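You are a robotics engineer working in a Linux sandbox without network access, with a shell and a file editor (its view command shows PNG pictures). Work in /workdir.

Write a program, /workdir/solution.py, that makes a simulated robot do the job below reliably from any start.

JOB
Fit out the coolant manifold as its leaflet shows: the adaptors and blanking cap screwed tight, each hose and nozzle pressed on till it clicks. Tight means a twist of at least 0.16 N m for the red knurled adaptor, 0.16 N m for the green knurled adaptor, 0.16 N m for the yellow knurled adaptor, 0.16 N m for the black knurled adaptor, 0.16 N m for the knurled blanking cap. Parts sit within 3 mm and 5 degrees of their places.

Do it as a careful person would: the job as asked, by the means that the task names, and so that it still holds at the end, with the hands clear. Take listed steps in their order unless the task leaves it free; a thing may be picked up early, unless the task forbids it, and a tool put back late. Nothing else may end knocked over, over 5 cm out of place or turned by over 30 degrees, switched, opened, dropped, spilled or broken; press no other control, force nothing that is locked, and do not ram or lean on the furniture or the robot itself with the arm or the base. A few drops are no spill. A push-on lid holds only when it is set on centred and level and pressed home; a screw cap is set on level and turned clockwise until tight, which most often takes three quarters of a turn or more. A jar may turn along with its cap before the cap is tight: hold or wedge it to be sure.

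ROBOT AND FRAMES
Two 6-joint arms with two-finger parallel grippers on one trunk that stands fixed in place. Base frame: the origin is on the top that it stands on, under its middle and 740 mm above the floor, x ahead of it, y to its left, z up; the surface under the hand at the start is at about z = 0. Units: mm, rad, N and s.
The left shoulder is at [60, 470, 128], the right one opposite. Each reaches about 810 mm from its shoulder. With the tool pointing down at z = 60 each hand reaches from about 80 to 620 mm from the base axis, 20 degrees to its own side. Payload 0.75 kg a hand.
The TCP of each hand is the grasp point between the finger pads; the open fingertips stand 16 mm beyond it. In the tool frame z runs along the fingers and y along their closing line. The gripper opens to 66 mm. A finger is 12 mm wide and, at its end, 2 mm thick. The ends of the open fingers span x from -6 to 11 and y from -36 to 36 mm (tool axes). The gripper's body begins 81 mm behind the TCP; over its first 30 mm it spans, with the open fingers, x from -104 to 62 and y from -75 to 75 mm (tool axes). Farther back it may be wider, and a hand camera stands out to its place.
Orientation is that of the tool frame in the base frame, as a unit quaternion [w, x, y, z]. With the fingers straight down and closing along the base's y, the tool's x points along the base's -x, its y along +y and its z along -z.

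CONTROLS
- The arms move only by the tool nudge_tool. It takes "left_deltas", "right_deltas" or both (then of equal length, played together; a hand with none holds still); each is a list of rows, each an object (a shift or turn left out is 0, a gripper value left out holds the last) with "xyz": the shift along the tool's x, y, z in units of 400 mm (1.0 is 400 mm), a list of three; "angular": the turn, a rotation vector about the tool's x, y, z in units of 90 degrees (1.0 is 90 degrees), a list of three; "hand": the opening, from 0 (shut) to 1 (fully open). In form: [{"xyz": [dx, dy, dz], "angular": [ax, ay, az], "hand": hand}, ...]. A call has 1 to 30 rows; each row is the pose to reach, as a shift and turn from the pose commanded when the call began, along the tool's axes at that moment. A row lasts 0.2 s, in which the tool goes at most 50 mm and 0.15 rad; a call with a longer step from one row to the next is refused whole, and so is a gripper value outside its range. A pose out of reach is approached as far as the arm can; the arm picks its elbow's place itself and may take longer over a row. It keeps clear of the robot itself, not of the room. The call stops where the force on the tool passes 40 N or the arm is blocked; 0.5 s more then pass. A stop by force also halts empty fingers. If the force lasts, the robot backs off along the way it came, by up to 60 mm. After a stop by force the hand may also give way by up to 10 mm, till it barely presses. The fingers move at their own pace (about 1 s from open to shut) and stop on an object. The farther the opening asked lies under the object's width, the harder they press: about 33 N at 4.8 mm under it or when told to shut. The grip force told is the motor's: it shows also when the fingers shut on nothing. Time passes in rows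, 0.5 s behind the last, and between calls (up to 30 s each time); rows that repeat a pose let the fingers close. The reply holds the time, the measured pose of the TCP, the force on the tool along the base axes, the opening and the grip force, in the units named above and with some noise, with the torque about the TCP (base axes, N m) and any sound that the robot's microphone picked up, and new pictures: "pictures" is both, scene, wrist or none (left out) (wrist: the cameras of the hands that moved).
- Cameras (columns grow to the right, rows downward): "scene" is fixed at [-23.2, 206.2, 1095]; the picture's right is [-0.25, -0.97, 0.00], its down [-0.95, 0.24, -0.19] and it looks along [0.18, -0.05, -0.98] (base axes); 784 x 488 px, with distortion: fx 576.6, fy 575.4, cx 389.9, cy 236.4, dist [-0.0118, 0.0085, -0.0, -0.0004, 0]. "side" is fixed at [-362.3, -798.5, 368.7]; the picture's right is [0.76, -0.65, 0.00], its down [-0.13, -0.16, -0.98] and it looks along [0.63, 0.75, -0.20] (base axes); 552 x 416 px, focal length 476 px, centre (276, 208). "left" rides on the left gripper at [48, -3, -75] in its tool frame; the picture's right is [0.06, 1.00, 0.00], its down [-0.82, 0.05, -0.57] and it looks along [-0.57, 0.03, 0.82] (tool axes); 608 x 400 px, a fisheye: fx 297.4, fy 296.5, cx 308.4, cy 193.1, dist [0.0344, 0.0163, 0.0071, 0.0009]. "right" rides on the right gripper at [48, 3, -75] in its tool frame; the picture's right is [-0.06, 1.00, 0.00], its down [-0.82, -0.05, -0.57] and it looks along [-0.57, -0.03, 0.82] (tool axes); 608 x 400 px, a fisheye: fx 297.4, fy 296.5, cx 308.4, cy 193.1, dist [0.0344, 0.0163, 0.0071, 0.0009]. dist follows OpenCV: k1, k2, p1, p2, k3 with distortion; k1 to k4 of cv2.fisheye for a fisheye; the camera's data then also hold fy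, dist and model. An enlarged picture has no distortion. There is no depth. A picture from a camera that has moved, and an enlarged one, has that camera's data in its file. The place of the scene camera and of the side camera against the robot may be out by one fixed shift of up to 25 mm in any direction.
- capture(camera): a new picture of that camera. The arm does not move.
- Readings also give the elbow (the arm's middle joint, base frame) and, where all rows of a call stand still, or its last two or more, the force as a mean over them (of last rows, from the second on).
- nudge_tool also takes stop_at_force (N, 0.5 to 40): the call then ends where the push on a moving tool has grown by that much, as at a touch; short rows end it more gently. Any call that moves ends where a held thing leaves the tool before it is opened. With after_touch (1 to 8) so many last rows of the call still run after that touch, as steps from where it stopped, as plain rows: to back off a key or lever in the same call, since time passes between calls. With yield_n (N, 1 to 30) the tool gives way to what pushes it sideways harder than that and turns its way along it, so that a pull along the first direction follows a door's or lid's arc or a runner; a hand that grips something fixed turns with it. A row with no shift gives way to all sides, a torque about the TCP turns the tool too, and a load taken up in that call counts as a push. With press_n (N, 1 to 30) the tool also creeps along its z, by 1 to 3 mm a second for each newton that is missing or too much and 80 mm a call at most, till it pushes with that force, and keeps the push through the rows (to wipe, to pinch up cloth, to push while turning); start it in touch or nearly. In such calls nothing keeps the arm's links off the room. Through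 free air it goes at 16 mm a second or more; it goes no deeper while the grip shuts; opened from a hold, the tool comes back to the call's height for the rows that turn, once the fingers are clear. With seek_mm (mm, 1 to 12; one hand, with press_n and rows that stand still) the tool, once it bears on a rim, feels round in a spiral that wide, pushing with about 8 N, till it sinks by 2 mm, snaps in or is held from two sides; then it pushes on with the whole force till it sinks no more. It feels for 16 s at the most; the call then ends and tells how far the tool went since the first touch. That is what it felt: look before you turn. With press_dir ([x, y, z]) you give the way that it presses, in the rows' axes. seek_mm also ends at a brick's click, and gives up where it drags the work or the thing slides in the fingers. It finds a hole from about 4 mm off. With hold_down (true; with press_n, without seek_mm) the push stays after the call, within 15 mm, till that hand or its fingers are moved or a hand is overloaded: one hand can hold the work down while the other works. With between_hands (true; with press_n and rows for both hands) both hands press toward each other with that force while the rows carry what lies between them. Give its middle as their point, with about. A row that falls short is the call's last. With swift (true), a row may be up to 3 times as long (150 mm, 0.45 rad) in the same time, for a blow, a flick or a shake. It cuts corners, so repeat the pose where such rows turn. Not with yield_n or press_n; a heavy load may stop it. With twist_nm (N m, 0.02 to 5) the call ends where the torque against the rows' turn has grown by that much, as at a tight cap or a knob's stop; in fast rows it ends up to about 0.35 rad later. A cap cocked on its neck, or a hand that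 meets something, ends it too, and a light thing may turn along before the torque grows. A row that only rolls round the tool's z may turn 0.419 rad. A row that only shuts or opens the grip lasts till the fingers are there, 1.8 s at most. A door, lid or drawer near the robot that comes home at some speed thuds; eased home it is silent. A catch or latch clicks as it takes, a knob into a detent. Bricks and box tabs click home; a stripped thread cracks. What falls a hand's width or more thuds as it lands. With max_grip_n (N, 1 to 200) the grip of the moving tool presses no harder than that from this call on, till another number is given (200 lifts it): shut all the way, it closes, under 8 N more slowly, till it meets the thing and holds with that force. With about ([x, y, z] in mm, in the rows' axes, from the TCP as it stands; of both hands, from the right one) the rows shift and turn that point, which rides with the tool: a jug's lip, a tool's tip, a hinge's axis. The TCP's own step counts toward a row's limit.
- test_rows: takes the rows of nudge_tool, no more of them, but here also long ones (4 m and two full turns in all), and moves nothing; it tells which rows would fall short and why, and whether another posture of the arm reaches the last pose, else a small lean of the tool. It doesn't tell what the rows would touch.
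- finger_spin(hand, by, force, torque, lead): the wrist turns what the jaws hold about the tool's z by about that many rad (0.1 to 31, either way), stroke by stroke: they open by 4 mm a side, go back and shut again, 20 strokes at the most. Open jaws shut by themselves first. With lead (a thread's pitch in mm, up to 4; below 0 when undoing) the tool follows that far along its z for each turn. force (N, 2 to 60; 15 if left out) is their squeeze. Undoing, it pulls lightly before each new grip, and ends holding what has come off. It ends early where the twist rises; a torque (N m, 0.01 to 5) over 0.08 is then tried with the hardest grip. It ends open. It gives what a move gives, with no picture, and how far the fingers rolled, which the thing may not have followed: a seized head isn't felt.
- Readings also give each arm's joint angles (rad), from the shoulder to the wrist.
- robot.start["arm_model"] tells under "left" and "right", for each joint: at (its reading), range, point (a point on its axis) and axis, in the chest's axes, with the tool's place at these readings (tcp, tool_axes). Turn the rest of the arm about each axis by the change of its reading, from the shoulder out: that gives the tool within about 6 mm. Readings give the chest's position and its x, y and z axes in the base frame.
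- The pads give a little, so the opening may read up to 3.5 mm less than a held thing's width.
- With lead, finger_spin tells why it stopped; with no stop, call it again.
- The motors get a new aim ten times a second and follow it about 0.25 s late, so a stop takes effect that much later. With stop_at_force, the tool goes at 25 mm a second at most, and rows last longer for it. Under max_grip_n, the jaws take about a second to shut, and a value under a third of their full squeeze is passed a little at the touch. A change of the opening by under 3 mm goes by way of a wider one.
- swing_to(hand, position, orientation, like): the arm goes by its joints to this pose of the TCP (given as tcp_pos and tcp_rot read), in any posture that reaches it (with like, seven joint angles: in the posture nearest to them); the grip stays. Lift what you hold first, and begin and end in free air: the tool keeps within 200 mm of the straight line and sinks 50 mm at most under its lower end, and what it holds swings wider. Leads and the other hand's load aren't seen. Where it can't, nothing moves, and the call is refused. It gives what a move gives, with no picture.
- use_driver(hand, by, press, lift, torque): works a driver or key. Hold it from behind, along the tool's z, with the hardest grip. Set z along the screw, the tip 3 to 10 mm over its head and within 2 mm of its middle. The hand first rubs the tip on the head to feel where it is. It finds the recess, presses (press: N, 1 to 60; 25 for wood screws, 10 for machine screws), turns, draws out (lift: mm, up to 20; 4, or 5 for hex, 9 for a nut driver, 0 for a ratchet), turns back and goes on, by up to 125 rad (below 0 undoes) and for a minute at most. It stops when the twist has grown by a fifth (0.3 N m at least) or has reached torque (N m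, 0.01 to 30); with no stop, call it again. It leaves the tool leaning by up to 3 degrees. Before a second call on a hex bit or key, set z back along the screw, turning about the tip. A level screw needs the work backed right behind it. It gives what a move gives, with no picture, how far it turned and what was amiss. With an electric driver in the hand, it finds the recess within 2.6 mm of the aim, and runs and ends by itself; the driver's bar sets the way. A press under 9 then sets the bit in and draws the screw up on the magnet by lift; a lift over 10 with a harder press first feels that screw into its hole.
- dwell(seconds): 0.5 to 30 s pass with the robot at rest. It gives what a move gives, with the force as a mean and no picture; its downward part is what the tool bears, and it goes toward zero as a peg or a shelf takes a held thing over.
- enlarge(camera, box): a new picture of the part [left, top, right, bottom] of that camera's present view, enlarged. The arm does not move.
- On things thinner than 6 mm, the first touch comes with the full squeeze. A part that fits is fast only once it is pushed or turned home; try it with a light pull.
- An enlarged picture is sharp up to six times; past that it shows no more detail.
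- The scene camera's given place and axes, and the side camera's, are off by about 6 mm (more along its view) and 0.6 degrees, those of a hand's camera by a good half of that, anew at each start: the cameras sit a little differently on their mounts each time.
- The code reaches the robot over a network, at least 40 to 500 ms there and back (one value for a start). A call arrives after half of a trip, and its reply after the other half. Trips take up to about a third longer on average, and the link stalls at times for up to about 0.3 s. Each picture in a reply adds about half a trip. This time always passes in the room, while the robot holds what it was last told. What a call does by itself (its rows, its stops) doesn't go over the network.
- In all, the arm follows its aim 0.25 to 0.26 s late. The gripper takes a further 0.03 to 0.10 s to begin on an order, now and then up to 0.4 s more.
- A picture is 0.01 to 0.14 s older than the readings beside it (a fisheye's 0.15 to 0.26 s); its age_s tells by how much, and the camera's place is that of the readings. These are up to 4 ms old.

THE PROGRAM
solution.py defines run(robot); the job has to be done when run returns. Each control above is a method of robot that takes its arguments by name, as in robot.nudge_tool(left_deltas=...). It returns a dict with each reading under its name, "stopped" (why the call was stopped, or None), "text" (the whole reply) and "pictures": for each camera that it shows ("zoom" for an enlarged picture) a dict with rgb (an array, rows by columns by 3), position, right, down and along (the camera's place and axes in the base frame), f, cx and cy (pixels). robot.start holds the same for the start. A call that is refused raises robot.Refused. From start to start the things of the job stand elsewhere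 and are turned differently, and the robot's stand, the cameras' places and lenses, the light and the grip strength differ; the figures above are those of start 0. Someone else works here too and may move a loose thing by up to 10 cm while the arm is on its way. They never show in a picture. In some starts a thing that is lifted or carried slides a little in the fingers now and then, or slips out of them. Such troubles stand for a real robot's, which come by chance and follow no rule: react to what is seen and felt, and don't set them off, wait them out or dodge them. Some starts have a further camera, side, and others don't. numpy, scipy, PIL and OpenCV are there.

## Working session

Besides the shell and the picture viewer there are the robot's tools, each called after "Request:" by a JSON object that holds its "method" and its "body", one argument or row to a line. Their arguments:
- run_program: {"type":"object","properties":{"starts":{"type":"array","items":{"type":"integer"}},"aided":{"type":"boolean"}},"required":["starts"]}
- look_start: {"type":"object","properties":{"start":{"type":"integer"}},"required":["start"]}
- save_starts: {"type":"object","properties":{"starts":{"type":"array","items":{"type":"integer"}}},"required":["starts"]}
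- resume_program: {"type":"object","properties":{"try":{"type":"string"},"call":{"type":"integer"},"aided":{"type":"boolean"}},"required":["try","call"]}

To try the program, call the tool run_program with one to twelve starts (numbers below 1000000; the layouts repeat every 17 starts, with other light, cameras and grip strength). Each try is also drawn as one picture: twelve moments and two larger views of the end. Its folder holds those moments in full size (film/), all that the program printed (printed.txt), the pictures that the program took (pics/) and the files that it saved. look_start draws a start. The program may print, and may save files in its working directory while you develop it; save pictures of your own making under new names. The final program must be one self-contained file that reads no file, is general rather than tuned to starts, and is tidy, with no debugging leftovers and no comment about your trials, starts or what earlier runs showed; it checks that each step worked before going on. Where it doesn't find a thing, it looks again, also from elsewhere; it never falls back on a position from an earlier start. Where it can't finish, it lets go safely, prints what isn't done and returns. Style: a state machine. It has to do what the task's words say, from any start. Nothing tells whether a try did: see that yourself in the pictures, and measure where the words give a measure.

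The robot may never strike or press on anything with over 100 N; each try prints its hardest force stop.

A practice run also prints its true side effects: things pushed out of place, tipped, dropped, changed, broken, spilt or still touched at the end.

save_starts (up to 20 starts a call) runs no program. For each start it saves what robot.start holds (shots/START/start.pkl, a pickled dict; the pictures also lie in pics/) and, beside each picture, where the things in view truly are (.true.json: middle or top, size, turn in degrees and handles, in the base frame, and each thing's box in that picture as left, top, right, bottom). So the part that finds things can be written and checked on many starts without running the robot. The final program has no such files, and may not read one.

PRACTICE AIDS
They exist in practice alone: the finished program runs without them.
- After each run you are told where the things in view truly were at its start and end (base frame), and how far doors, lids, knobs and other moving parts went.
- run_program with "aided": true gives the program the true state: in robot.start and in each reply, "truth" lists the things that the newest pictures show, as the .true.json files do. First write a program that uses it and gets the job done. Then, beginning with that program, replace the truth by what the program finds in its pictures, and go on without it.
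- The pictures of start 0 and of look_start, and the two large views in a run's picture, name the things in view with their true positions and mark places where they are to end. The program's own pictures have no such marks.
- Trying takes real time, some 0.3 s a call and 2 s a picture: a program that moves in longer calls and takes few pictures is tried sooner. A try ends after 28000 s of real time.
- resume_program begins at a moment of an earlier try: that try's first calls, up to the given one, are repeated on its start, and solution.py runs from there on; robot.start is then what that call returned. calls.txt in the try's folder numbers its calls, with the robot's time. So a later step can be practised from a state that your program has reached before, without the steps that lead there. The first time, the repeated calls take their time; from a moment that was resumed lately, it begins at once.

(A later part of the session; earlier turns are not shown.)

```bash
cd /workdir; cat src/10_geometry.py src/20_shapes.py
```

```text
"""Fit out the coolant manifold as its leaflet shows.

The program keeps a model of the bench that it fits to every picture it takes.
The same fit calibrates the cameras and the arms' joint readings.  A state machine
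then takes the parts in the leaflet's order: it finds each one, stands it up or
hands it over by way of the bench where that is needed, fits it and checks it.

Units are mm, rad and N, in the base frame unless a name says otherwise.
"""
import enum
import functools
import heapq
import itertools

import cv2
import numpy as np
from scipy.spatial.transform import Rotation

X, Y, Z = np.eye(3)
DEG = np.pi / 180


# ---------------------------------------------------------------- geometry

def vec(*values):
    return np.array(values, float)


def unit(v):
    return v / np.maximum(np.linalg.norm(v, axis=-1, keepdims=True), 1e-12)


def turn(rotvec):
    return cv2.Rodrigues(np.asarray(rotvec, float))[0]


def rotvec(matrix):
    return Rotation.from_matrix(matrix).as_rotvec()


def angle(a, b):
    return np.arctan2(np.linalg.norm(np.cross(a, b)), np.dot(a, b))


def align(a, b):
    """The smallest rotation that takes direction a to direction b."""
    axis = np.cross(a, b)
    if np.linalg.norm(axis) < 1e-9:
        axis = np.cross(a, X if abs(a[0]) < 0.9 else Y)
    return turn(unit(axis) * angle(a, b))


def skew(v):
    return np.array([[0, -v[2], v[1]], [v[2], 0, -v[0]], [-v[1], v[0], 0]])


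def heading(yaw):
    return vec(np.cos(yaw), np.sin(yaw), 0)


def wrap(a):
    return (a + np.pi) % (2 * np.pi) - np.pi


def ramp(value, zero, one):
    return np.clip((value - zero) / (one - zero), 0, 1)


def circle(radius, spacing):
    count = int(2 * np.pi * radius / spacing) + 4
    return np.arange(count) * 2 * np.pi / count


def grid(*axes):
    return np.stack(np.meshgrid(*axes, indexing="ij"), -1).reshape(-1, len(axes)).astype(float)


class Pose:
    """A rigid placement: origin p and axes R."""

    def __init__(self, p, R=np.eye(3)):
        self.p, self.R = np.array(p, float), R

    def __matmul__(self, other):
        return Pose(self.p + self.R @ other.p, self.R @ other.R)

    @property
    def axis(self):
        return self.R[:, 2]

    def inverse(self):
        return Pose(-self.R.T @ self.p, self.R.T)

    def apply(self, points):
        return points @ self.R.T + self.p

    def local(self, points):
        return (points - self.p) @ self.R

    def shifted(self, shift):
        return Pose(self.p + shift, self.R)

    def moved(self, twist):
        """Shifted by twist[:3] and turned about its own origin by twist[3:]."""
        return Pose(self.p + twist[:3], turn(twist[3:]) @ self.R)


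def tool_down(p, yaw, pitch=0.0):
    """Fingers down, the camera looking towards yaw; pitch swings the fingers that way."""
    return Pose(p, turn(Z * yaw) @ turn(Y * (np.pi - pitch)))


def tool_for(tool, local, target):
    """A tool pose changed as little as it takes to bring a round part, at local in the tool, to target."""
    now = tool @ local
    swing = align(now.axis, target.axis)
    return Pose(target.p + swing @ (tool.p - now.p), swing @ tool.R)


def axis_frame(p, axis):
    """A pose whose z is this axis and whose y is level."""
    return Pose(p, turn(Z * np.arctan2(axis[1], axis[0])) @ turn(Y * angle(axis, Z)))
# ---------------------------------------------------------------- shapes

class Colour:
    """A surface colour: its Lab contrast against the bench, and whether that can change sign."""

    def __init__(self, contrast, either_way=False, hue_width=25):
        self.contrast, self.hue_width = vec(*contrast), hue_width * DEG
        self.probe = np.append(self.contrast / (0.5 * self.contrast @ self.contrast), either_way)

    def likeness(self, lab):
        """How far (0 to 1) white-balanced Lab pixels look like this colour."""
        light, chroma = lab[..., 0], np.hypot(lab[..., 1], lab[..., 2])
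        if self.contrast[0] < 0:
            return ramp(light, 34, 24) * ramp(chroma, 11, 6)
        if self.contrast[0] > 0:
            return ramp(light, 58, 70) * ramp(chroma, 9, 5)
        hue = np.arctan2(lab[..., 2], lab[..., 1]) - np.arctan2(self.contrast[2], self.contrast[1])
        full = np.linalg.norm(self.contrast)
        return (ramp(abs(wrap(hue)), self.hue_width, 0.6 * self.hue_width)
                * ramp(chroma, 0.35 * full, 0.7 * full))


RED = Colour((0, 40, 26), hue_width=15)
GREEN = Colour((0, -32, 20))
YELLOW = Colour((0, 1, 52), hue_width=15)
ORANGE = Colour((0, 42, 50), hue_width=13)
BLUE = Colour((0, 10, -46))
BRASS = Colour((0, 4, 36))
BEIGE = Colour((0, -4, 14))
BROWN = Colour((0, 11, 24), hue_width=18)
BLACK = Colour((-28, 0, 0))
GREY = Colour((18, 0, 0), either_way=True)
PAPER = Colour((25, 0, 0))


def line_edges(lines, eye, spacing):
    """Points, normals and colour probes along straight edges (start, end, outward, probe)."""
    rows = [np.zeros((0, 10))]
    for start, end, outward, probe in lines:
        count = int(np.linalg.norm(end - start) / spacing) + 1
        points = start + np.outer((np.arange(count) + 0.5) / count, end - start)
        normals = unit(np.cross(points - eye, end - start))
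        normals *= np.sign(normals @ outward)[:, None]
        rows.append(np.hstack([points, normals, np.tile(probe, (count, 1))]))
    return np.vstack(rows)


class Lathe:
    """A solid of revolution: its (z, radius) profile from the foot up, and a bore or rim that shows on top."""
    spacing = 1.5

    def __init__(self, profile, colour=None, ring=0.0, steel_from=np.inf):
        self.z, self.r = np.array(profile, float).T
        self.colour, self.ring, self.steel_from, self.outlines = colour, ring, steel_from, {}
        self.height, self.radius = float(self.z[-1]), float(self.r.max())
        self.middle = Z * self.height / 2
        self.size = np.hypot(self.height / 2, self.radius)
        levels = np.linspace(4, self.height - 4, min(int(self.height / 6) + 1, 24))
        self.spheres = np.outer(levels, Z), self.radius_at(levels)
        around = np.array([heading(a) for a in np.arange(10) * np.pi / 5])
        self.skin = np.vstack([around * self.radius_at(z) + Z * z for z in
                               np.linspace(0, self.height, int(self.height / 9) + 2)])

    def radius_at(self, z):
        return np.interp(z, self.z, self.r)

    def distance(self, points):
        z = points[..., 2]
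        side = np.hypot(points[..., 0], points[..., 1]) - self.radius_at(z)
        end = np.maximum(-z, z - self.height)
        return np.hypot(np.maximum(side, 0), np.maximum(end, 0)) + np.minimum(np.maximum(side, end), 0)

    def depth(self, axis):
        """How far the solid reaches below its foot's centre when its axis points along axis."""
        return np.max(self.r * np.hypot(axis[0], axis[1]) - self.z * axis[2])

    def edges(self, eye):
        sight = eye - self.middle
        key = round(angle(sight, Z) / (3 * DEG) - 0.5), round(4 * np.log(np.linalg.norm(sight)))
        if key not in self.outlines:
            slant = (key[0] + 0.5) * 3 * DEG
            self.outlines[key] = self.outline(
                self.middle + np.exp(key[1] / 4) * vec(np.sin(slant), 0, np.cos(slant)))
        spin = Pose(np.zeros(3), turn(Z * np.arctan2(eye[1], eye[0])))
        return transform_edges(self.outlines[key], spin)

    def outline(self, eye):
        """The silhouette and the ring on the top face, from an eye in the x-z plane."""
        z, r = np.r_[0, self.z, self.height], np.r_[0, self.r, 0]
        length = np.hypot(np.diff(z), np.diff(r))
        out, up = np.diff(z) / length, -np.diff(r) / length
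        rows = []
        for i in range(1, len(length)):
            facing = out[i] * r[i] - up[i] * (eye[2] - z[i])
            if abs(facing) < abs(out[i] * eye[0]):
                count = int(length[i] / self.spacing) + 1
                rows += [(z[i] + t * (z[i + 1] - z[i]), r[i] + t * (r[i + 1] - r[i]),
                          side * np.arccos(facing / (out[i] * eye[0])), out[i], up[i])
                         for t in (np.arange(count) + 0.5) / count for side in (-1, 1)]
            if out[i - 1] * up[i] > up[i - 1] * out[i]:
                for a in circle(r[i], self.spacing):
                    below, above = (out[k] * (eye[0] * np.cos(a) - r[i]) + up[k] * (eye[2] - z[i])
                                    for k in (i - 1, i))
                    if below * above < 0:
                        w = below / (below - above)
                        rows.append((z[i], r[i], a, out[i - 1] + w * (out[i] - out[i - 1]),
                                     up[i - 1] + w * (up[i] - up[i - 1])))
        z, r, a, out, up = np.array(rows).T
        points = np.stack([r * np.cos(a), r * np.sin(a), z], 1)
        normals = unit(np.stack([out * np.cos(a), out * np.sin(a), up], 1))
        rays = (points + 0.35 * normals)[:, None] + unit(points - eye)[:, None] * np.arange(-60, 60, 0.7)[:, None]
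        edges = np.hstack([points, normals, np.where(z[:, None] > self.steel_from, GREY.probe, self.colour.probe)])
        edges = edges[(self.distance(rays) > 0).all(1)]
        if self.ring and eye[2] - self.height > 0.1 * (14 - self.ring) * eye[0] + 20:
            radial = np.array([heading(a) for a in circle(self.ring, self.spacing)])
            points = radial * self.ring + Z * self.height
            normals = unit(np.cross(points - eye, np.cross(radial, Z)))
            normals *= -np.sign((normals * radial).sum(1))[:, None]
            edges = np.vstack([edges, np.hstack([points, normals, np.tile(self.colour.probe, (len(points), 1))])])
        return edges


class Block:
    """A box standing on its origin; pictures are matched to its outline, or on bare metal to its top face."""
    spacing = 6.0

    def __init__(self, half_x, half_y, height, colour=None):
        self.half, self.colour, self.height = vec(half_x, half_y, height / 2), colour, height
        self.middle, self.size = Z * height / 2, np.linalg.norm(self.half)
        self.skin = self.middle + self.half * grid(*[(-1, 1)] * 3)

    def distance(self, points):
        gap = abs(points - self.middle) - self.half
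        return np.linalg.norm(np.maximum(gap, 0), axis=-1) + np.minimum(gap.max(-1), 0)

    def hides(self, eye, points):
        with np.errstate(divide="ignore", invalid="ignore"):
            cuts = [(self.middle + side * self.half - eye) / (points - eye) for side in (-1, 1)]
        enter, leave = np.minimum(*cuts).max(-1), np.maximum(*cuts).min(-1)
        return (enter < leave) & (enter > 0) & (enter < 1 - 2 / np.linalg.norm(points - eye, axis=-1))

    def edges(self, eye):
        lines = []
        for out, along in ((X, Y), (-X, Y), (Y, X), (-Y, X)):
            level = -Z if eye @ out > self.half @ abs(out) and not self.colour.probe[3] else Z
            ends = [self.middle + self.half * (out + level + side * along) for side in (-1, 1)]
            lines.append((*ends, out + 0.5 * level, self.colour.probe))
        return line_edges(lines, eye, self.spacing)


class Label:
    """A colour patch on the face of the manifold that looks towards -x."""
    spacing, middle, size = 2.0, np.zeros(3), 16.0

    def __init__(self, colour):
        self.colour = colour

    def edges(self, eye):
        half = vec(0, 12, 11)
        lines = [(half * (out - along), half * (out + along), out, self.colour.probe)
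                 for out, along in ((Z, Y), (-Z, Y), (Y, Z), (-Y, Z))]
        return line_edges(lines if unit(eye)[0] < -0.25 else [], eye, self.spacing)


class OpenFingers:
    """The edges of the fully open fingers that the hand's camera sees against the bench."""
    spacing, middle, size, colour = 2.0, np.zeros(3), 40.0, BLACK

    @classmethod
    def edges(cls, eye):
        near_tip, far_tip, far_root = vec(7.57, 32.85, 16.17), vec(-1.4, 32.65, 15.58), vec(-22.6, 38.3, -46.1)
        back_tip, back_root = vec(8.6, 33.6, 15.7), vec(14.2, 45.1, -11.6)
        lines = [(near_tip, far_tip, -Y), (far_tip, far_root, -Y), (back_tip, back_root, Y)]
        return line_edges([(a * flip, b * flip, out * flip, BLACK.probe) for a, b, out in lines
                           for flip in (vec(1, 1, 1), vec(1, -1, 1))], eye, cls.spacing)


def transform_edges(edges, pose):
    return np.hstack([pose.apply(edges[:, :3]), edges[:, 3:6] @ pose.R.T, edges[:, 6:]])


def ball(centre, start, end):
    return [(z, np.sqrt(7.33 ** 2 - (z - centre) ** 2)) for z in np.linspace(start, end, 6)]


def adaptor(colour):
    return Lathe([(0, 13), (16.5, 13), (18, 11.5), (18.01, 8.3), (20.5, 5)] + ball(25.9, 21, 31), colour,
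                 ring=0 if colour is BLACK else 3.7)


def hose(links):
    profile = []
    for z in np.arange(links) * HOSE_LINK:
        profile += [(z + (z > 0), 10.75), (z + 8.4, 10.75), (z + 11.3, 9.5), (z + HOSE_LINK, 4.6)]
    return Lathe(profile + ball(z + 20.6, z + 18.3, z + 25.5), BLUE, ring=3.7)


def nozzle(colour, spout, **details):
    return Lathe([(0, 10.75), (14, 10.75)] + spout, colour, **details)


HOSE_LINK = 17.55
SHAPES = {
    "red adaptor": adaptor(RED),
    "green adaptor": adaptor(GREEN),
    "yellow adaptor": adaptor(YELLOW),
    "black adaptor": adaptor(BLACK),
    "blanking cap": Lathe([(0, 13), (17, 13), (18, 12.3)], GREY, ring=12.3),
    "longest hose": hose(5),
    "long hose": hose(4),
    "medium hose": hose(3),
    "short hose": hose(2),
    "cone nozzle": nozzle(ORANGE, [(36, 3.2)]),
    "needle nozzle": nozzle(BLACK, [(24, 2.4), (24.01, 2), (50, 2)], steel_from=24),
    "flare nozzle": nozzle(YELLOW, [(19.5, 6.9), (36, 14)], ring=11.4),
    "stub nozzle": nozzle(GREY, [(24, 6.9)], ring=4.4),
}

# The leaflet: for each port, from the manifold's +y end, its label and its parts from the bottom up.
LEAFLET = [
    (RED, ["red adaptor", "longest hose", "cone nozzle"]),
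    (GREEN, ["green adaptor", "medium hose", "needle nozzle"]),
    (None, ["blanking cap"]),
    (YELLOW, ["yellow adaptor", "short hose", "flare nozzle"]),
    (BLACK, ["black adaptor", "long hose", "stub nozzle"]),
]
PORT_PITCH = 54.0
THREAD_LENGTH, THREAD_TURN = 4.2, 6 * np.pi
MANIFOLD = Block(20.3, 135, 35, GREY)
PORT = Lathe([(0, 9.4), (7.5, 9.4), (7.51, 5.5), (17.5, 5.5)], BRASS)
BOARD = Block(120, 57.5, 12, BEIGE)
WHEEL_BOARD = Block(125, 80, 12, BROWN)

# Things that are only kept clear of, each with its place on what carries it.
ON_ROBOT_STAND = [(Lathe([(0, 50), (40, 50), (41, 40), (90, 36), (500, 20)]), (0, 0, 0))]
ON_ROBOT_STAND += [(Lathe([(0, 110), (25, 110), (26, 65), (100, 65)]), (60, y, 0)) for y in (-470, 470)]
ON_MANIFOLD = [(Block(13, 8, 26), (33, 0, 0)), (Block(12, 11, 6), (32, 100, 0)), (Block(12, 11, 6), (32, -100, 0))]
ON_BOARD = [(Lathe([(0, 7), (7, 7)]), (x, y, 12)) for x in (-90, -30, 30, 90) for y in (-30, 30)]
ON_WHEEL_BOARD = [(Block(110, 62, 60), (0, 0, 0)), (Lathe([(0, 32), (70, 32), (71, 20), (200, 20)]), (84, 38, 0))]
SHEET = Block(40, 215, 300)  # a leaflet on its stand, placed from the middle of its front edge
SHEET_LEAN = Pose(np.zeros(3), turn(Y * 26 * DEG)) @ Pose(vec(40, 0, 0))
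WHEEL_SHEET_EDGE = Pose(vec(155, -187, 0))
```

```bash
cd /workdir; cat src/40_arm.py; cat src/60_plan.py | head -0
```

```text
# ---------------------------------------------------------------- the arms

UPPER_ARM, FOREARM, HAND_LENGTH, ELBOW_BEND = 305.9, 300.0, 200.0, 0.196
JOINT_LOW = vec(-3.05, -1.81, 0.42, -3.05, 0.3, -3.05)
JOINT_HIGH = vec(3.05, 1.22, 3.1, 3.05, 2.19, 3.05)
SAG = vec(0, -20, -6, 0, 0, 0) / 1000  # a joint's aim less its reading, were there no friction
PLAY = vec(2, 12, 4, 2, 2, 2) / 1000  # how far friction lets a joint trail its aim
STALL = 0.014  # the shoulder trails by this much more only if the hand is held up
SHOULDER, FINE_JOINTS = 1, vec(0, 1, 0, 1, 1, 0)
FULL_OPENING = 66.0
CONTACT = vec(1.5, 0, 10)  # where the pads bear on a part, in the tool frame

# A finger's cross-sections along the tool's z: its extent in x, and in y beyond half the opening.
FINGER_Z = vec(-81, -50, -15, 0, 16)
FINGER_X = vec(-32, -27, -12, -7, -1.5), vec(34, 30, 16, 12, 7.6)
FINGER_Y = vec(8, 5.6, 2.5, 1.2, 0), vec(38, 32, 16, 9, 2)


def finger_section(z):
    return [np.interp(z, FINGER_Z, side) for side in FINGER_X + FINGER_Y]


def inside_fingers(points, opening):
    x, y, z = points[..., 0], abs(points[..., 1]) - opening / 2, points[..., 2]
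    back, front, inner, outer = finger_section(z)
    return (z < 18.5) & (x > back - 2) & (x < front + 2) & (y > inner - 1.5) & (y < outer + 2)


@functools.lru_cache(64)
def hand_spheres(opening):
    """The fingers as bare points and the gripper's body and cameras as spheres, in the tool frame."""
    rows = []
    for z in (16, 11, 6, 0, -7, -15, -23, -32, -41, -50, -65):
        back, front, inner, outer = finger_section(z)
        rows += [(x, side * (opening / 2 + y), z, 0) for side in (-1, 1) for y in (inner, outer)
                 for x in np.linspace(back, front, 3 if z > -20 else 5)]
    rows += [(x, y, -94, 14) for x in (-20, 0, 20) for y in np.linspace(-62, 62, 7)]
    rows += [(50, y, z, 15) for y in (-12, 12) for z in (-79, -100)]
    rows += [(x, y, z, 17) for x in (-88, -65, -42) for y in (-12, 12) for z in (-110, -135)]
    rows += [(0, 0, z, 42) for z in (-125, -160, -200)]
    rows = np.array(rows, float)
    return rows[:, :3], rows[:, 3]


class Joints:
    """An arm's kinematics; as a frame, the tool's pose from the joint readings and their unknown offsets."""

    def __init__(self, estimate, shoulder):
        self.estimate, self.shoulder, self.reading = estimate, shoulder, None
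        self.block = estimate.reserve(vec(1.5, 1.5, 1.5, 2.5, 2.5, 2.5) * DEG)

    @property
    def offsets(self):
        return self.estimate.x[self.block]

    @property
    def pose(self):
        return self.forward(self.reading + self.offsets)

    def chain(self, q):
        """The six joint axes, a point on each, and the tool's pose."""
        waist = turn(Z * q[0])
        elbow = self.shoulder + waist @ turn(Y * (q[1] + ELBOW_BEND))[:, 2] * UPPER_ARM
        forearm = waist @ turn(Y * (q[1] + q[2]))
        wrist = elbow + forearm[:, 2] * FOREARM
        hand = forearm @ turn(Z * q[3]) @ turn(Y * q[4])
        axes = np.array([Z, waist[:, 1], waist[:, 1], forearm[:, 2], hand[:, 1], hand[:, 2]])
        points = np.array([self.shoulder, self.shoulder, elbow, wrist, wrist, wrist])
        return axes, points, Pose(wrist + hand[:, 2] * HAND_LENGTH, hand @ turn(Z * q[5]))

    def forward(self, q):
        return self.chain(q)[2]

    def inverse(self, pose):
        """Joint angles for a pose; out of reach, those of the stretched arm."""
        w = pose.p - pose.axis * HAND_LENGTH - self.shoulder
        waist = np.arctan2(w[1], w[0])
        elbow = np.arccos(np.clip((w @ w - UPPER_ARM ** 2 - FOREARM ** 2) / (2 * UPPER_ARM * FOREARM), -1, 1))
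        lift = (np.arctan2(np.hypot(w[0], w[1]), w[2])
                - np.arctan2(FOREARM * np.sin(elbow), UPPER_ARM + FOREARM * np.cos(elbow)))
        m = (turn(Z * waist) @ turn(Y * (lift + elbow))).T @ pose.R
        return vec(waist, lift - ELBOW_BEND, elbow + ELBOW_BEND, np.arctan2(m[1, 2], m[0, 2]),
                   np.arccos(np.clip(m[2, 2], -1, 1)), np.arctan2(m[2, 1], -m[2, 0]))

    def jacobian(self):
        axes, points, _ = self.chain(self.reading + self.offsets)
        jacobian = np.zeros((6, len(self.estimate.x)))
        jacobian[:, self.block] = np.vstack([np.cross(points, axes).T, axes.T])
        return jacobian

    def link_spheres(self, q):
        _, points, _ = self.chain(q)
        steps = np.linspace(0, 1, 7)[:, None]
        centres = np.vstack([points[k] + steps * (points[k + 1] - points[k]) for k in (1, 2)])
        return centres[3:], np.repeat([55.0, 40.0], len(steps))[3:]

    def between(self, start, end, shift, swing):
        """Evenly spaced angles after start and up to end, the tool moving by no more than these steps."""
        poses = [self.forward(q) for q in np.linspace(start, end, 9)]
        pace = max(max(np.linalg.norm(b.p - a.p) / shift, np.linalg.norm(rotvec(a.R.T @ b.R)) / swing)
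                   for a, b in zip(poses, poses[1:]))
        return list(np.linspace(start, end, int(max(8 * pace, abs(end - start).max() / swing)) + 2)[1:])


class Trouble(Exception):
    """A step did not go as planned."""


class Link:
    """The robot's controls, with an ear for parts that click home or pop off again."""

    def __init__(self, robot):
        self.robot, self.start, self.clicks, self.pops = robot, robot.start, 0, 0

    def call(self, control, **arguments):
        try:
            reply = getattr(self.robot, control)(**arguments)
        except self.robot.Refused as refusal:
            raise Trouble(str(refusal)) from refusal
        for line in reply["text"].splitlines():
            if line.startswith("heard"):
                self.clicks += line.count("snap")
                self.pops += line.count("pop")
        return reply


class Arm:
    """One arm: what it reads, what it was last told, and the frames that ride on it."""
    FLEX = spread(0.7, 0.15)

    def __init__(self, link, estimate, name):
        self.link, self.estimate, self.name = link, estimate, name
        self.side = 1 if name == "left" else -1
        self.joints = Joints(estimate, vec(60, 470 * self.side, 128.2))
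        self.read(link.start)
        self.tool = Frame(estimate, Pose(np.zeros(3)), self.FLEX, self.joints)
        mount = self.joints.pose.inverse() @ camera_pose(link.start["pictures"][name])
        self.mount = Pose(vec(48, -3 * self.side, -75), mount.R)
        self.camera = Frame(estimate, self.mount, spread(4, 0.35), self.tool)
        self.fingers = Thing(estimate, OpenFingers, Pose(np.zeros(3)), spread(0.3, 0.1), self.tool)
        self.last_seen = self.aim = self.joints.reading
        self.trail = np.zeros(6)

    def read(self, reply):
        """The joint angles, refined so that they give the finer position reading."""
        reading = np.delete(reply[self.name + "_joint angles"], 2) * vec(-self.side, 1, 1, -self.side, 1, -self.side)
        axes, points, pose = self.joints.chain(reading)
        motion = np.cross(axes, pose.p - points).T
        self.joints.reading = reading + np.linalg.pinv(motion) @ (reply[self.name + "_tcp_pos"] - pose.p)
        self.opening = reply[self.name + "_opening"]

    def picture(self, shot):
        self.joints.reading = self.joints.inverse(camera_pose(shot) @ self.mount.inverse())
        return Picture(shot, self.camera, self)

    def recall(self, picture):
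        """Take up the posture of a picture; the farther from the last, the less is known of the flex."""
        self.joints.reading = picture.reading
        change = np.linalg.norm(picture.reading - self.last_seen)
        self.estimate.fade(self.tool.block, 0.95 * np.exp(-change / 0.4), self.FLEX)
        self.last_seen = picture.reading

    def spheres(self):
        centres, radii = self.joints.link_spheres(self.joints.reading + self.joints.offsets)
        hand, hand_radii = hand_spheres(self.opening)
        return self, np.vstack([centres, self.tool.pose.apply(hand)]), np.r_[radii, hand_radii + 12]

    def solve(self, tool, margin=0.0):
        """The readings at which the tool truly has this pose, or None if the arm can't take it."""
        reading = self.joints.inverse(tool @ self.tool.local.inverse()) - self.joints.offsets
        return reading if (reading > JOINT_LOW + margin).all() and (reading < JOINT_HIGH - margin).all() else None

    def reach(self, tool):
        reading = self.solve(tool)
        if reading is None:
            raise Trouble("a pose is out of reach")
        return reading

    def raised(self, reading, rise):
        """A posture with the hand higher, and drawn in if the arm is too short for that."""
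        pose = self.joints.forward(reading).shifted(Z * rise)
        wrist = pose.p - pose.axis * HAND_LENGTH - self.joints.shoulder
        room = np.sqrt(max(595 ** 2 - wrist[2] ** 2, 1)) / np.linalg.norm(wrist[:2])
        pose = pose.shifted(wrist * (X + Y) * min(room - 1, 0))
        higher = reading + wrap(self.joints.inverse(pose) - reading)
        return np.clip(higher, JOINT_LOW, JOINT_HIGH) if rise else reading

    def fine_step(self, reading, point, shift):
        """The change of angles that shifts a point of the tool with the waist and the elbow left at rest."""
        axes, points, pose = self.joints.chain(reading + self.joints.offsets)
        motion = np.cross(axes, pose.apply(point) - points).T * FINE_JOINTS
        change = np.linalg.solve(motion.T @ motion + 25 ** 2 * np.eye(6), motion.T @ shift)
        change[5] = -(change @ axes) @ axes[5]
        return change

    def above(self, tool, height):
        """The pose over this one from which fine steps lead down to it."""
        reading = self.reach(tool)
        reading = reading + self.fine_step(reading, CONTACT, Z * height)
        return self.joints.forward(reading + self.joints.offsets) @ self.tool.local

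    def nudge(self, rows, **options):
        reply = self.link.call("nudge_tool", **{self.name + "_deltas": rows}, **options)
        self.read(reply)
        if reply["stopped"] or options:
            self.aim, self.trail = self.joints.reading, np.clip(-SAG, -PLAY, PLAY)
        if reply["stopped"] and not options:
            raise Trouble(reply["stopped"])
        return reply

    def send(self, aims):
        for first in range(0, len(aims), 24):
            base, some = self.joints.forward(self.aim).inverse(), aims[first:first + 24]
            self.aim = some[-1]
            self.nudge([{"xyz": (step.p / 400).tolist(), "angular": (rotvec(step.R) / (np.pi / 2)).tolist()}
                        for step in (base @ self.joints.forward(aim) for aim in some)])

    def follow(self, readings):
        """Move through these readings, taking up a joint's play wherever it turns round."""
        last, aims = self.joints.reading, []
        self.aim = last + SAG + self.trail
        for reading in readings:
            self.trail = self.trail + (np.sign(reading - last) * PLAY - self.trail) * ramp(abs(reading - last), 0, 0.005)
            aims.append(reading + SAG + self.trail)
            last = reading
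        self.send(aims)
        self.trail = np.clip(aims[-1] - SAG - self.joints.reading, -PLAY, PLAY)

    def ease(self, change):
        """Change the joints' aims by a little; returns how far the joints went."""
        before = self.joints.reading
        self.send([self.aim + change])
        self.trail = np.clip(self.trail + change - (self.joints.reading - before), -PLAY, PLAY)
        return self.joints.reading - before

    def travel(self, postures):
        readings = [self.joints.reading]
        for posture in postures:
            readings += self.joints.between(readings[-1], posture, 32, 0.1) + [posture]
        self.follow(readings[1:])

    def settle(self, tool, tolerance, point=CONTACT):
        """Bring a point of the tool over its place: roughly with the whole arm, then finely with the wrist."""
        for attempt in range(7):
            now = self.tool.pose
            error = tool.apply(point) - now.apply(point)
            sideways = np.linalg.norm(error[:2])
            if attempt < 3 and (sideways > 4 or abs(error[2]) > 5 or angle(now.axis, tool.axis) > 2 * DEG):
                self.glide(tool)
            elif sideways > tolerance:
                self.ease(np.clip(self.fine_step(self.joints.reading, point, error * (X + Y)), -0.04, 0.04))

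    def glide(self, tool):
        """Go to a pose near by, slowly and in a straight line."""
        start = self.tool.pose
        twist = np.r_[tool.p - start.p, rotvec(tool.R @ start.R.T)]
        count = int(max(np.linalg.norm(twist[:3]) / 7, np.linalg.norm(twist[3:]) / 0.04)) + 1
        readings = [self.solve(start.moved(twist * k / count)) for k in range(1, count)]
        readings = [self.joints.reading] + [q for q in readings if q is not None] + [self.reach(tool)]
        self.follow([q for a, b in zip(readings, readings[1:]) for q in self.joints.between(a, b, 20, 0.08)])

    def lift(self, rise):
        """Go straight up, as far as the arm can."""
        start, reading = self.tool.pose, self.joints.reading
        readings = [self.solve(start.shifted(Z * z)) for z in np.r_[2, 5, 10:rise:10, rise]]
        readings = list(itertools.takewhile(lambda q: q is not None and abs(q - reading).max() < 1.5, readings))
        if readings:
            self.follow(readings + readings[-1:])

    def lower(self, tool, point=CONTACT, unsteered=0.0):
        """Creep down to a pose until the hand is there or is held up; returns the height that is left."""
        goal, lag, under_way = tool.apply(point), 0.0, False
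        error = goal - self.tool.pose.apply(point)
        while error[2] < -1 and lag < STALL + 3 * PLAY[SHOULDER] * (not under_way):
            shift = 0.7 * error * (X + Y) * (-error[2] > unsteered) + Z * np.clip(error[2] / 4, -5, -2.2)
            change = np.clip(self.fine_step(self.joints.reading, point, shift), -0.04, 0.04)
            lag += change[SHOULDER]
            change[SHOULDER] += 0.7 * (PLAY - self.trail)[SHOULDER] * (not under_way)
            went = self.ease(change)[SHOULDER]
            last, error = error, goal - self.tool.pose.apply(point)
            lever = np.linalg.norm((goal - self.joints.shoulder)[:2])
            if under_way:
                lag = max(lag - (error[2] - last[2]) / lever, 0)
            elif went > 0.003:
                lag, under_way = 0.0, True
        if error[2] < -1:
            self.relax()
        return -error[2]

    def relax(self):
        """Take off a downward push, by less than would turn it into a pull."""
        self.ease(-STALL * np.eye(6)[SHOULDER])

    def grip(self, opening):
        self.nudge([{"hand": opening / FULL_OPENING}] * 2)

    def roll(self, by, **options):
        """Turn the hand about its own axis, clockwise as seen from behind."""
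        steps = np.linspace(0, by, int(abs(by) / 0.35) + 2)[1:]
        self.aim = self.aim + vec(0, 0, 0, 0, 0, by)
        return self.nudge([{"angular": [0, 0, step / (np.pi / 2)]} for step in steps], **options)
```

```bash
cd /workdir; cat src/50_bench.py
```

```text
# ---------------------------------------------------------------- finding things

WORK_AREA = vec(30, -400), vec(600, 440)
ON_BENCH = spread((200, 200, 0), (0, 0, 10))


def template_peaks(picture, feature, height, template, count=1, near_y=None):
    """Where a template, turned a little either way, best fits a feature image of the top view."""
    xs, ys = np.arange(40, 660, 2.0), np.arange(-540, 480, 2.0)
    plan = sample(feature, picture.project(grid(xs, ys, [height]).reshape(len(xs), len(ys), 3)))
    local = grid(np.arange(-150, 151, 2), np.arange(-250, 251, 2), [0])
    yaws, scores = np.arange(-20, 21, 2) * DEG, []
    for yaw in yaws:
        inside, around = (mask.reshape(151, -1).astype(np.float32) for mask in template(local @ turn(Z * yaw)))
        scores.append(cv2.filter2D(plan, -1, inside / inside.sum() - around / around.sum(),
                                   borderType=cv2.BORDER_CONSTANT))
    scores, poses = np.array(scores), []
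    if near_y is not None:
        scores[:, :, abs(ys - near_y) > 200] = 0
    for _ in range(count):
        k, i, j = np.unravel_index(scores.argmax(), scores.shape)
        if scores[k, i, j] > 0.25:
            poses.append(Pose(vec(xs[i], ys[j], 0), turn(Z * yaws[k])))
        scores[:, :, abs(ys - ys[j]) < 110] = 0
    return poses


def block_template(block):
    def template(points):
        distance = block.distance(points + block.middle)
        return distance < 0, (distance > 2) & (distance < 12)
    return template


def ports_template(points):
    nearest = np.clip(np.round(points[:, 1] / PORT_PITCH), -2, 2) * PORT_PITCH
    distance = np.hypot(points[:, 0], points[:, 1] - nearest)
    return distance < 8, (distance > 12) & (distance < 18)


def leaflet_template(points):
    x, y = points[:, 0], abs(points[:, 1])
    return (x > 0) & (x < 24) & (y < 210), (x > -20) & (x < 24) & (y < 235) & ((x < 0) | (y > 215))


def roundness(light, seen):
    """How strongly a plan view has edges in all directions round each place."""
    gx, gy = cv2.Sobel(light, -1, 1, 0) / 8, cv2.Sobel(light, -1, 0, 1) / 8
    keep = cv2.erode(seen.astype(np.uint8), np.ones((3, 3))) / np.maximum(np.hypot(gx, gy), 8)
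    xx, xy, yy = (cv2.GaussianBlur(a * b * keep ** 2, (0, 0), 3.2) for a, b in ((gx, gx), (gx, gy), (gy, gy)))
    return np.sqrt(np.maximum((xx + yy) / 2 - np.hypot((xx - yy) / 2, xy), 0))


def sightings(part, pose, pictures):
    return [seen for seen in (Sighting(picture, part.shape, pose, part) for picture in pictures) if seen]


def scan(part, pose, pictures, shifts):
    """The best of these shifts over the bench for a pose, with its score."""
    total, weights = np.zeros(len(shifts)), 0.3
    for seen in sightings(part, pose, pictures):
        pixels = seen.picture.project(seen.middle + shifts) - seen.picture.project(seen.middle)
        weight = min(seen.scale, 1.5) * len(seen.points) / seen.whole
        total, weights = total + weight * seen.scores(pixels, 1.5 * seen.scale), weights + weight
    return total.max() / weights, pose.shifted(shifts[total.argmax()])


def best_views(spot, pictures):
    probe = spot + grid([-8, 8], [-8, 8], [0, 10])
    worth = [picture.sees(probe).mean() * min(picture.lens.focal[0] / np.linalg.norm(spot - picture.pose.p), 1.4)
             for picture in pictures]
    return [pictures[k] for k in np.argsort(worth)[::-1][:7] if worth[k] > 0.15]


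class Match:
    """A pose for a part, refined against several pictures, and how well they bear it out."""

    def __init__(self, part, pose, pictures, sigma):
        shape, correction = part.shape, np.zeros(6)
        centred = Pose(pose.apply(shape.middle), pose.R)
        for reach in (3, 2, 2, 1.5, 1.2):
            h, b = np.diag(sigma ** -2), -correction / sigma ** 2
            for seen in sightings(part, pose, pictures):
                about = twist_map(-seen.middle)
                h_twist, b_twist = seen.equations(*seen.find_edges(reach), 0.6 * reach)
                h, b = h + about.T @ h_twist @ about, b + about.T @ b_twist
            correction += np.linalg.solve(h, b)
            pose = centred.moved(correction) @ Pose(-shape.middle)
        self.part, self.shape, self.pose = part, shape, pose
        seen = sightings(part, pose, pictures)
        weights = np.array([min(s.scale, 1.5) * len(s.points) for s in seen])
        self.views = sum(len(s.points) / s.whole for s in seen)
        self.support = weights @ [s.support() for s in seen] / weights.sum() if seen else 0.0
        rarity = np.interp(angle(pose.axis, Z) / DEG, [5, 10, 125, 150], [0, 0.05, 0.05, 0.15])
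        self.evidence = (self.support - 0.4 - rarity) * np.mean([s.whole for s in seen]) ** 0.3 if seen else -1.0

    def overlaps(self, other):
        core = self.pose.apply(self.shape.spheres[0])
        return other.shape.distance(other.pose.local(core)).min() < 1


class Bench:
    """Everything on the bench, as the pictures have shown it."""

    def __init__(self, link):
        self.estimate = Estimate()
        self.arms = [Arm(link, self.estimate, name) for name in ("left", "right")]
        self.scene_camera, self.manifold = None, None
        self.ports, self.boards, self.pegs, self.labels, self.fixtures = [], [], [], [], []
        self.fixtures += self.fixed_on(Frame(self.estimate, Pose(np.zeros(3)), np.zeros(6)), ON_ROBOT_STAND)
        self.parts = {name: Part(self.estimate, name, column, level)
                      for column, (_, stack) in enumerate(LEAFLET) for level, name in enumerate(stack)}

    @staticmethod
    def fixed_on(parent, entries):
        return [Fixed(shape, Pose(place), parent) for shape, place in entries]

    def parts_that_are(self, *statuses):
        return [part for part in self.parts.values() if part.status in statuses]

    def carrier(self, part):
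        """The port or the part that a part goes onto."""
        return self.parts[LEAFLET[part.column][1][part.level - 1]] if part.level else self.ports[part.column]

    def is_due(self, part):
        return part.level == 0 or self.carrier(part).status == "fitted"

    def seat(self, part, screwed=0.0):
        """A part's pose on its carrier, in the carrier's frame."""
        return Pose(Z * (self.carrier(part).shape.height - part.overlap - screwed))

    def seat_pose(self, part):
        return self.carrier(part).pose @ self.seat(part)

    def as_fitted(self, part):
        """A part's shape at the place where it is to end."""
        if part.level:
            return Fixed(part.shape, self.seat(part), self.as_fitted(self.carrier(part)))
        return Fixed(part.shape, self.seat(part, THREAD_LENGTH), self.carrier(part))

    def top(self, part):
        """The height of a part's top, with whatever is fitted on it."""
        stack = [part] + [other for other in self.parts_that_are("fitted") if other.parent is part]
        return max(each.pose.apply(each.shape.skin)[:, 2].max() for each in stack)

    def solids(self):
        return self.fixtures + self.boards + self.pegs + self.parts_that_are("loose", "seated", "fitted")

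    def things(self):
        return self.solids() + self.labels + self.parts_that_are("held")

    def scene_picture(self, shots):
        view = top_view(shots)
        if self.scene_camera is None:
            self.scene_camera = Frame(self.estimate, camera_pose(view), spread(18, 0.6))
        picture = Picture(view, self.scene_camera)
        picture.robot_spheres = [arm.spheres() for arm in self.arms]
        return picture

    def absorb(self, picture):
        """Fit the model to a picture, old or new."""
        for thing in self.boards + self.parts_that_are("loose"):
            self.estimate.loosen(thing.block, spread((0.15, 0.15, 0), 0))
        things, arm = self.things(), picture.arm
        if arm:
            reading = arm.joints.reading
            arm.recall(picture)
            self.estimate.loosen(arm.joints.block, np.full(6, 0.02 * DEG))
            things += [arm.fingers] * (picture.opening > FULL_OPENING - 1)
        absorb(self.estimate, picture, things)
        if arm:
            arm.joints.reading = reading

    def refit(self, pictures):
        """Go over pictures again, now that their poses are roughly known."""
        self.estimate.cov *= 4
        for picture in pictures:
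            self.absorb(picture)

    def find_fixtures(self, picture):
        """The manifold, the boards and the leaflet, from the top view; False if there is no manifold."""
        lab = picture.lab
        found = template_peaks(picture, BRASS.likeness(lab), 44, ports_template)
        if not found:
            return False
        self.manifold = Thing(self.estimate, MANIFOLD, found[0], ON_BENCH)
        for k, (colour, _) in enumerate(LEAFLET):
            y = (2 - k) * PORT_PITCH
            self.ports.append(Thing(self.estimate, PORT, Pose(vec(0, y, MANIFOLD.height)),
                                    spread((0.1, 0.3, 0), 0), self.manifold))
            if colour:
                self.labels.append(Fixed(Label(colour), Pose(vec(-20.5, y, 17)), self.manifold))
        self.fixtures += [self.manifold] + self.ports + self.fixed_on(self.manifold, ON_MANIFOLD)
        for pose in template_peaks(picture, BEIGE.likeness(lab), 12, block_template(BOARD), count=2):
            self.boards.append(Thing(self.estimate, BOARD, pose, ON_BENCH))
            self.pegs += self.fixed_on(self.boards[-1], ON_BOARD)
        for pose in template_peaks(picture, BROWN.likeness(lab), 12, block_template(WHEEL_BOARD)):
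            board = Thing(self.estimate, WHEEL_BOARD, pose, ON_BENCH)
            self.fixtures += [board, Fixed(SHEET, WHEEL_SHEET_EDGE @ SHEET_LEAN, board)]
            self.fixtures += self.fixed_on(board, ON_WHEEL_BOARD)
        for pose in template_peaks(picture, PAPER.likeness(lab), 2, leaflet_template, near_y=found[0].p[1]):
            self.fixtures.append(Fixed(SHEET, found[0].inverse() @ pose @ SHEET_LEAN, self.manifold))
        return True

    def floor(self, point):
        """The height of what a part at this point would stand on."""
        on_board = any(board.shape.distance(board.pose.local(vec(*point[:2], 6))) < 0 for board in self.boards)
        return BOARD.height if on_board else 0.0

    def spots(self, colour, pictures):
        """Free places where the pictures show this colour or, for grey, anything round; the clearest first."""
        xs, ys = (np.arange(low, high, 3.0) for low, high in zip(*WORK_AREA))
        points = grid(xs, ys, [12]).reshape(len(xs), len(ys), 3)
        total, weights = 0, 0.2
        for picture in pictures:
            seen = np.array([picture.sees(row) for row in points])
            lab = sample(picture.lab, picture.project(points))
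            shown = (2 * roundness(lab[..., 0], seen) if colour is GREY
                     else cv2.GaussianBlur(colour.likeness(lab), (0, 0), 1.5))
            nearness = picture.lens.focal[0] / np.linalg.norm(points - picture.pose.p, axis=-1)
            weight = seen * np.minimum(nearness, 1.2) ** 2
            total, weights = total + weight * shown, weights + weight
        presence = total / weights
        for thing in self.fixtures + self.parts_that_are("loose", "seated", "fitted"):
            presence *= thing.shape.distance(thing.pose.local(points)) > 3
        spots = []
        while presence.max() > 0.2 and len(spots) < 12:
            spots.append(points[np.unravel_index(presence.argmax(), presence.shape)])
            presence[np.linalg.norm(points - spots[-1], axis=-1) < 24] = 0
        return spots

    def resting(self, shape, spot, axis):
        """The pose in which a shape with this axis lies with its middle over a spot."""
        foot = spot - axis * shape.height / 2
        return Pose(vec(*foot[:2], self.floor(spot) + shape.depth(axis)), align(Z, axis))

    def match(self, part, spot, pictures, toppled):
        """The best pose of a part near a spot: upright, or else leaning, lying or upside down."""
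        shape, steps = part.shape, np.arange(-14, 15, 2.0)
        if not toppled:
            poses = [Pose(vec(*spot[:2], z)) for z in {self.floor(spot + 14 * heading(a)) for a in range(6)}]
            poses = [scan(part, pose, pictures, grid(steps, steps, [0]))[1] for pose in poses]
            return max((Match(part, pose, pictures, spread((6, 6, 1), 1)) for pose in poses),
                       key=lambda match: match.evidence)
        slants = [(25, 8), (90, 24 if shape.height > 55 else 12)]
        slants += [(108, 12)] * ("nozzle" in part.name) + [(179, 1)] * (shape.height < 40)
        tried = []
        for slant, count in slants:
            for yaw in np.arange(count) * 2 * np.pi / count:
                axis = heading(yaw) * np.sin(slant * DEG) + Z * np.cos(slant * DEG)
                shifts = grid(steps * max(1.0, shape.height / 45), steps, [0]) @ turn(Z * yaw).T
                tried.append(scan(part, self.resting(shape, spot, axis), pictures[:4], shifts))
        tried.sort(key=lambda entry: -entry[0])
        return max((Match(part, pose, pictures, spread((6, 6, 4), 12)) for _, pose in tried[:5]),
                   key=lambda match: match.evidence)

    def find_parts(self, pictures, colours=(RED, GREEN, ORANGE, YELLOW, BLUE, BLACK, GREY)):
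        """Look for the lost parts, also where they last were and on their carriers."""
        for colour in colours:
            lost = [part for part in self.parts_that_are("lost") if part.shape.colour is colour]
            if not lost:
                continue
            for picture in pictures:
                picture.put_in_view(self.things())
            spots = self.spots(colour, pictures)
            options = {part: [Match(part, pose, best_views(pose.apply(part.shape.middle), pictures), spread(3, 3))
                              for pose in [part.pose] + [self.seat_pose(part)] * (part.tries > 0)] for part in lost}
            for toppled in (False, True):
                for spot in spots:
                    views = best_views(spot, pictures)
                    for part in lost:
                        options[part].append(self.match(part, spot, views, toppled))
                chosen = self.assign(options)
                sure = [match for match in chosen if match.support > 0.82]
                spots = [spot for spot in spots
                         if all(match.shape.distance(match.pose.local(spot)) > 10 for match in sure)]
                spots = spots[:3 * (len(lost) - len(sure))]
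            for match in chosen:
                self.set_down(match.part, match.pose, 200)
                match.part.match = match

    def assign(self, options):
        """The set of matches, one to a part at most and none in another's place, with the most evidence."""
        shortlists, taken = [], self.fixtures + self.parts_that_are("loose", "seated", "fitted")
        for part, matches in options.items():
            fair = [match for match in matches if match.support > 0.5 and match.views > 0.6
                    and not any(match.overlaps(other) for other in taken if other is not self.carrier(part))]
            shortlists.append(sorted(fair, key=lambda match: -match.evidence)[:6] + [None])
        sets = [[match for match in choice if match] for choice in itertools.product(*shortlists)]
        sets.sort(key=lambda chosen: -sum(match.evidence for match in chosen))
        return next(chosen for chosen in sets
                    if not any(a.overlaps(b) for a, b in itertools.combinations(chosen, 2)))

    def set_down(self, part, pose, doubt):
        """Enter a part as standing free; one that is nearly upright stands flat, or sits on its carrier."""
        part.status, upright = "loose", angle(pose.axis, Z) < 7 * DEG
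        floors = [z for z in (0, BOARD.height) if abs(pose.p[2] - z) < 3]
        if upright and floors:
            foot = pose.apply(part.shape.middle)
            part.place(Pose(vec(*foot[:2], floors[0])), spread((doubt, doubt, 0.2), (0.2, 0.2, 0)))
        elif upright and self.is_due(part) and np.linalg.norm(pose.p - self.seat_pose(part).p + 2 * Z) < 5:
            self.set_on(part)
        else:
            sunk = max(part.shape.depth(pose.axis) - pose.p[2], 0)
            part.place(pose.shifted(Z * sunk), spread((doubt, doubt, 1.5), 6))

    def set_on(self, part):
        part.status, part.turned = "seated", 0.0
        part.place(self.seat(part), spread(1, 2), self.carrier(part))

    def fit_on(self, part):
        screwed = 0.0 if part.level else THREAD_LENGTH
        part.status = "fitted"
        part.place(self.seat(part, screwed), spread((0.3, 0.3, 0.3 + screwed / 4), 0.5), self.carrier(part))
```

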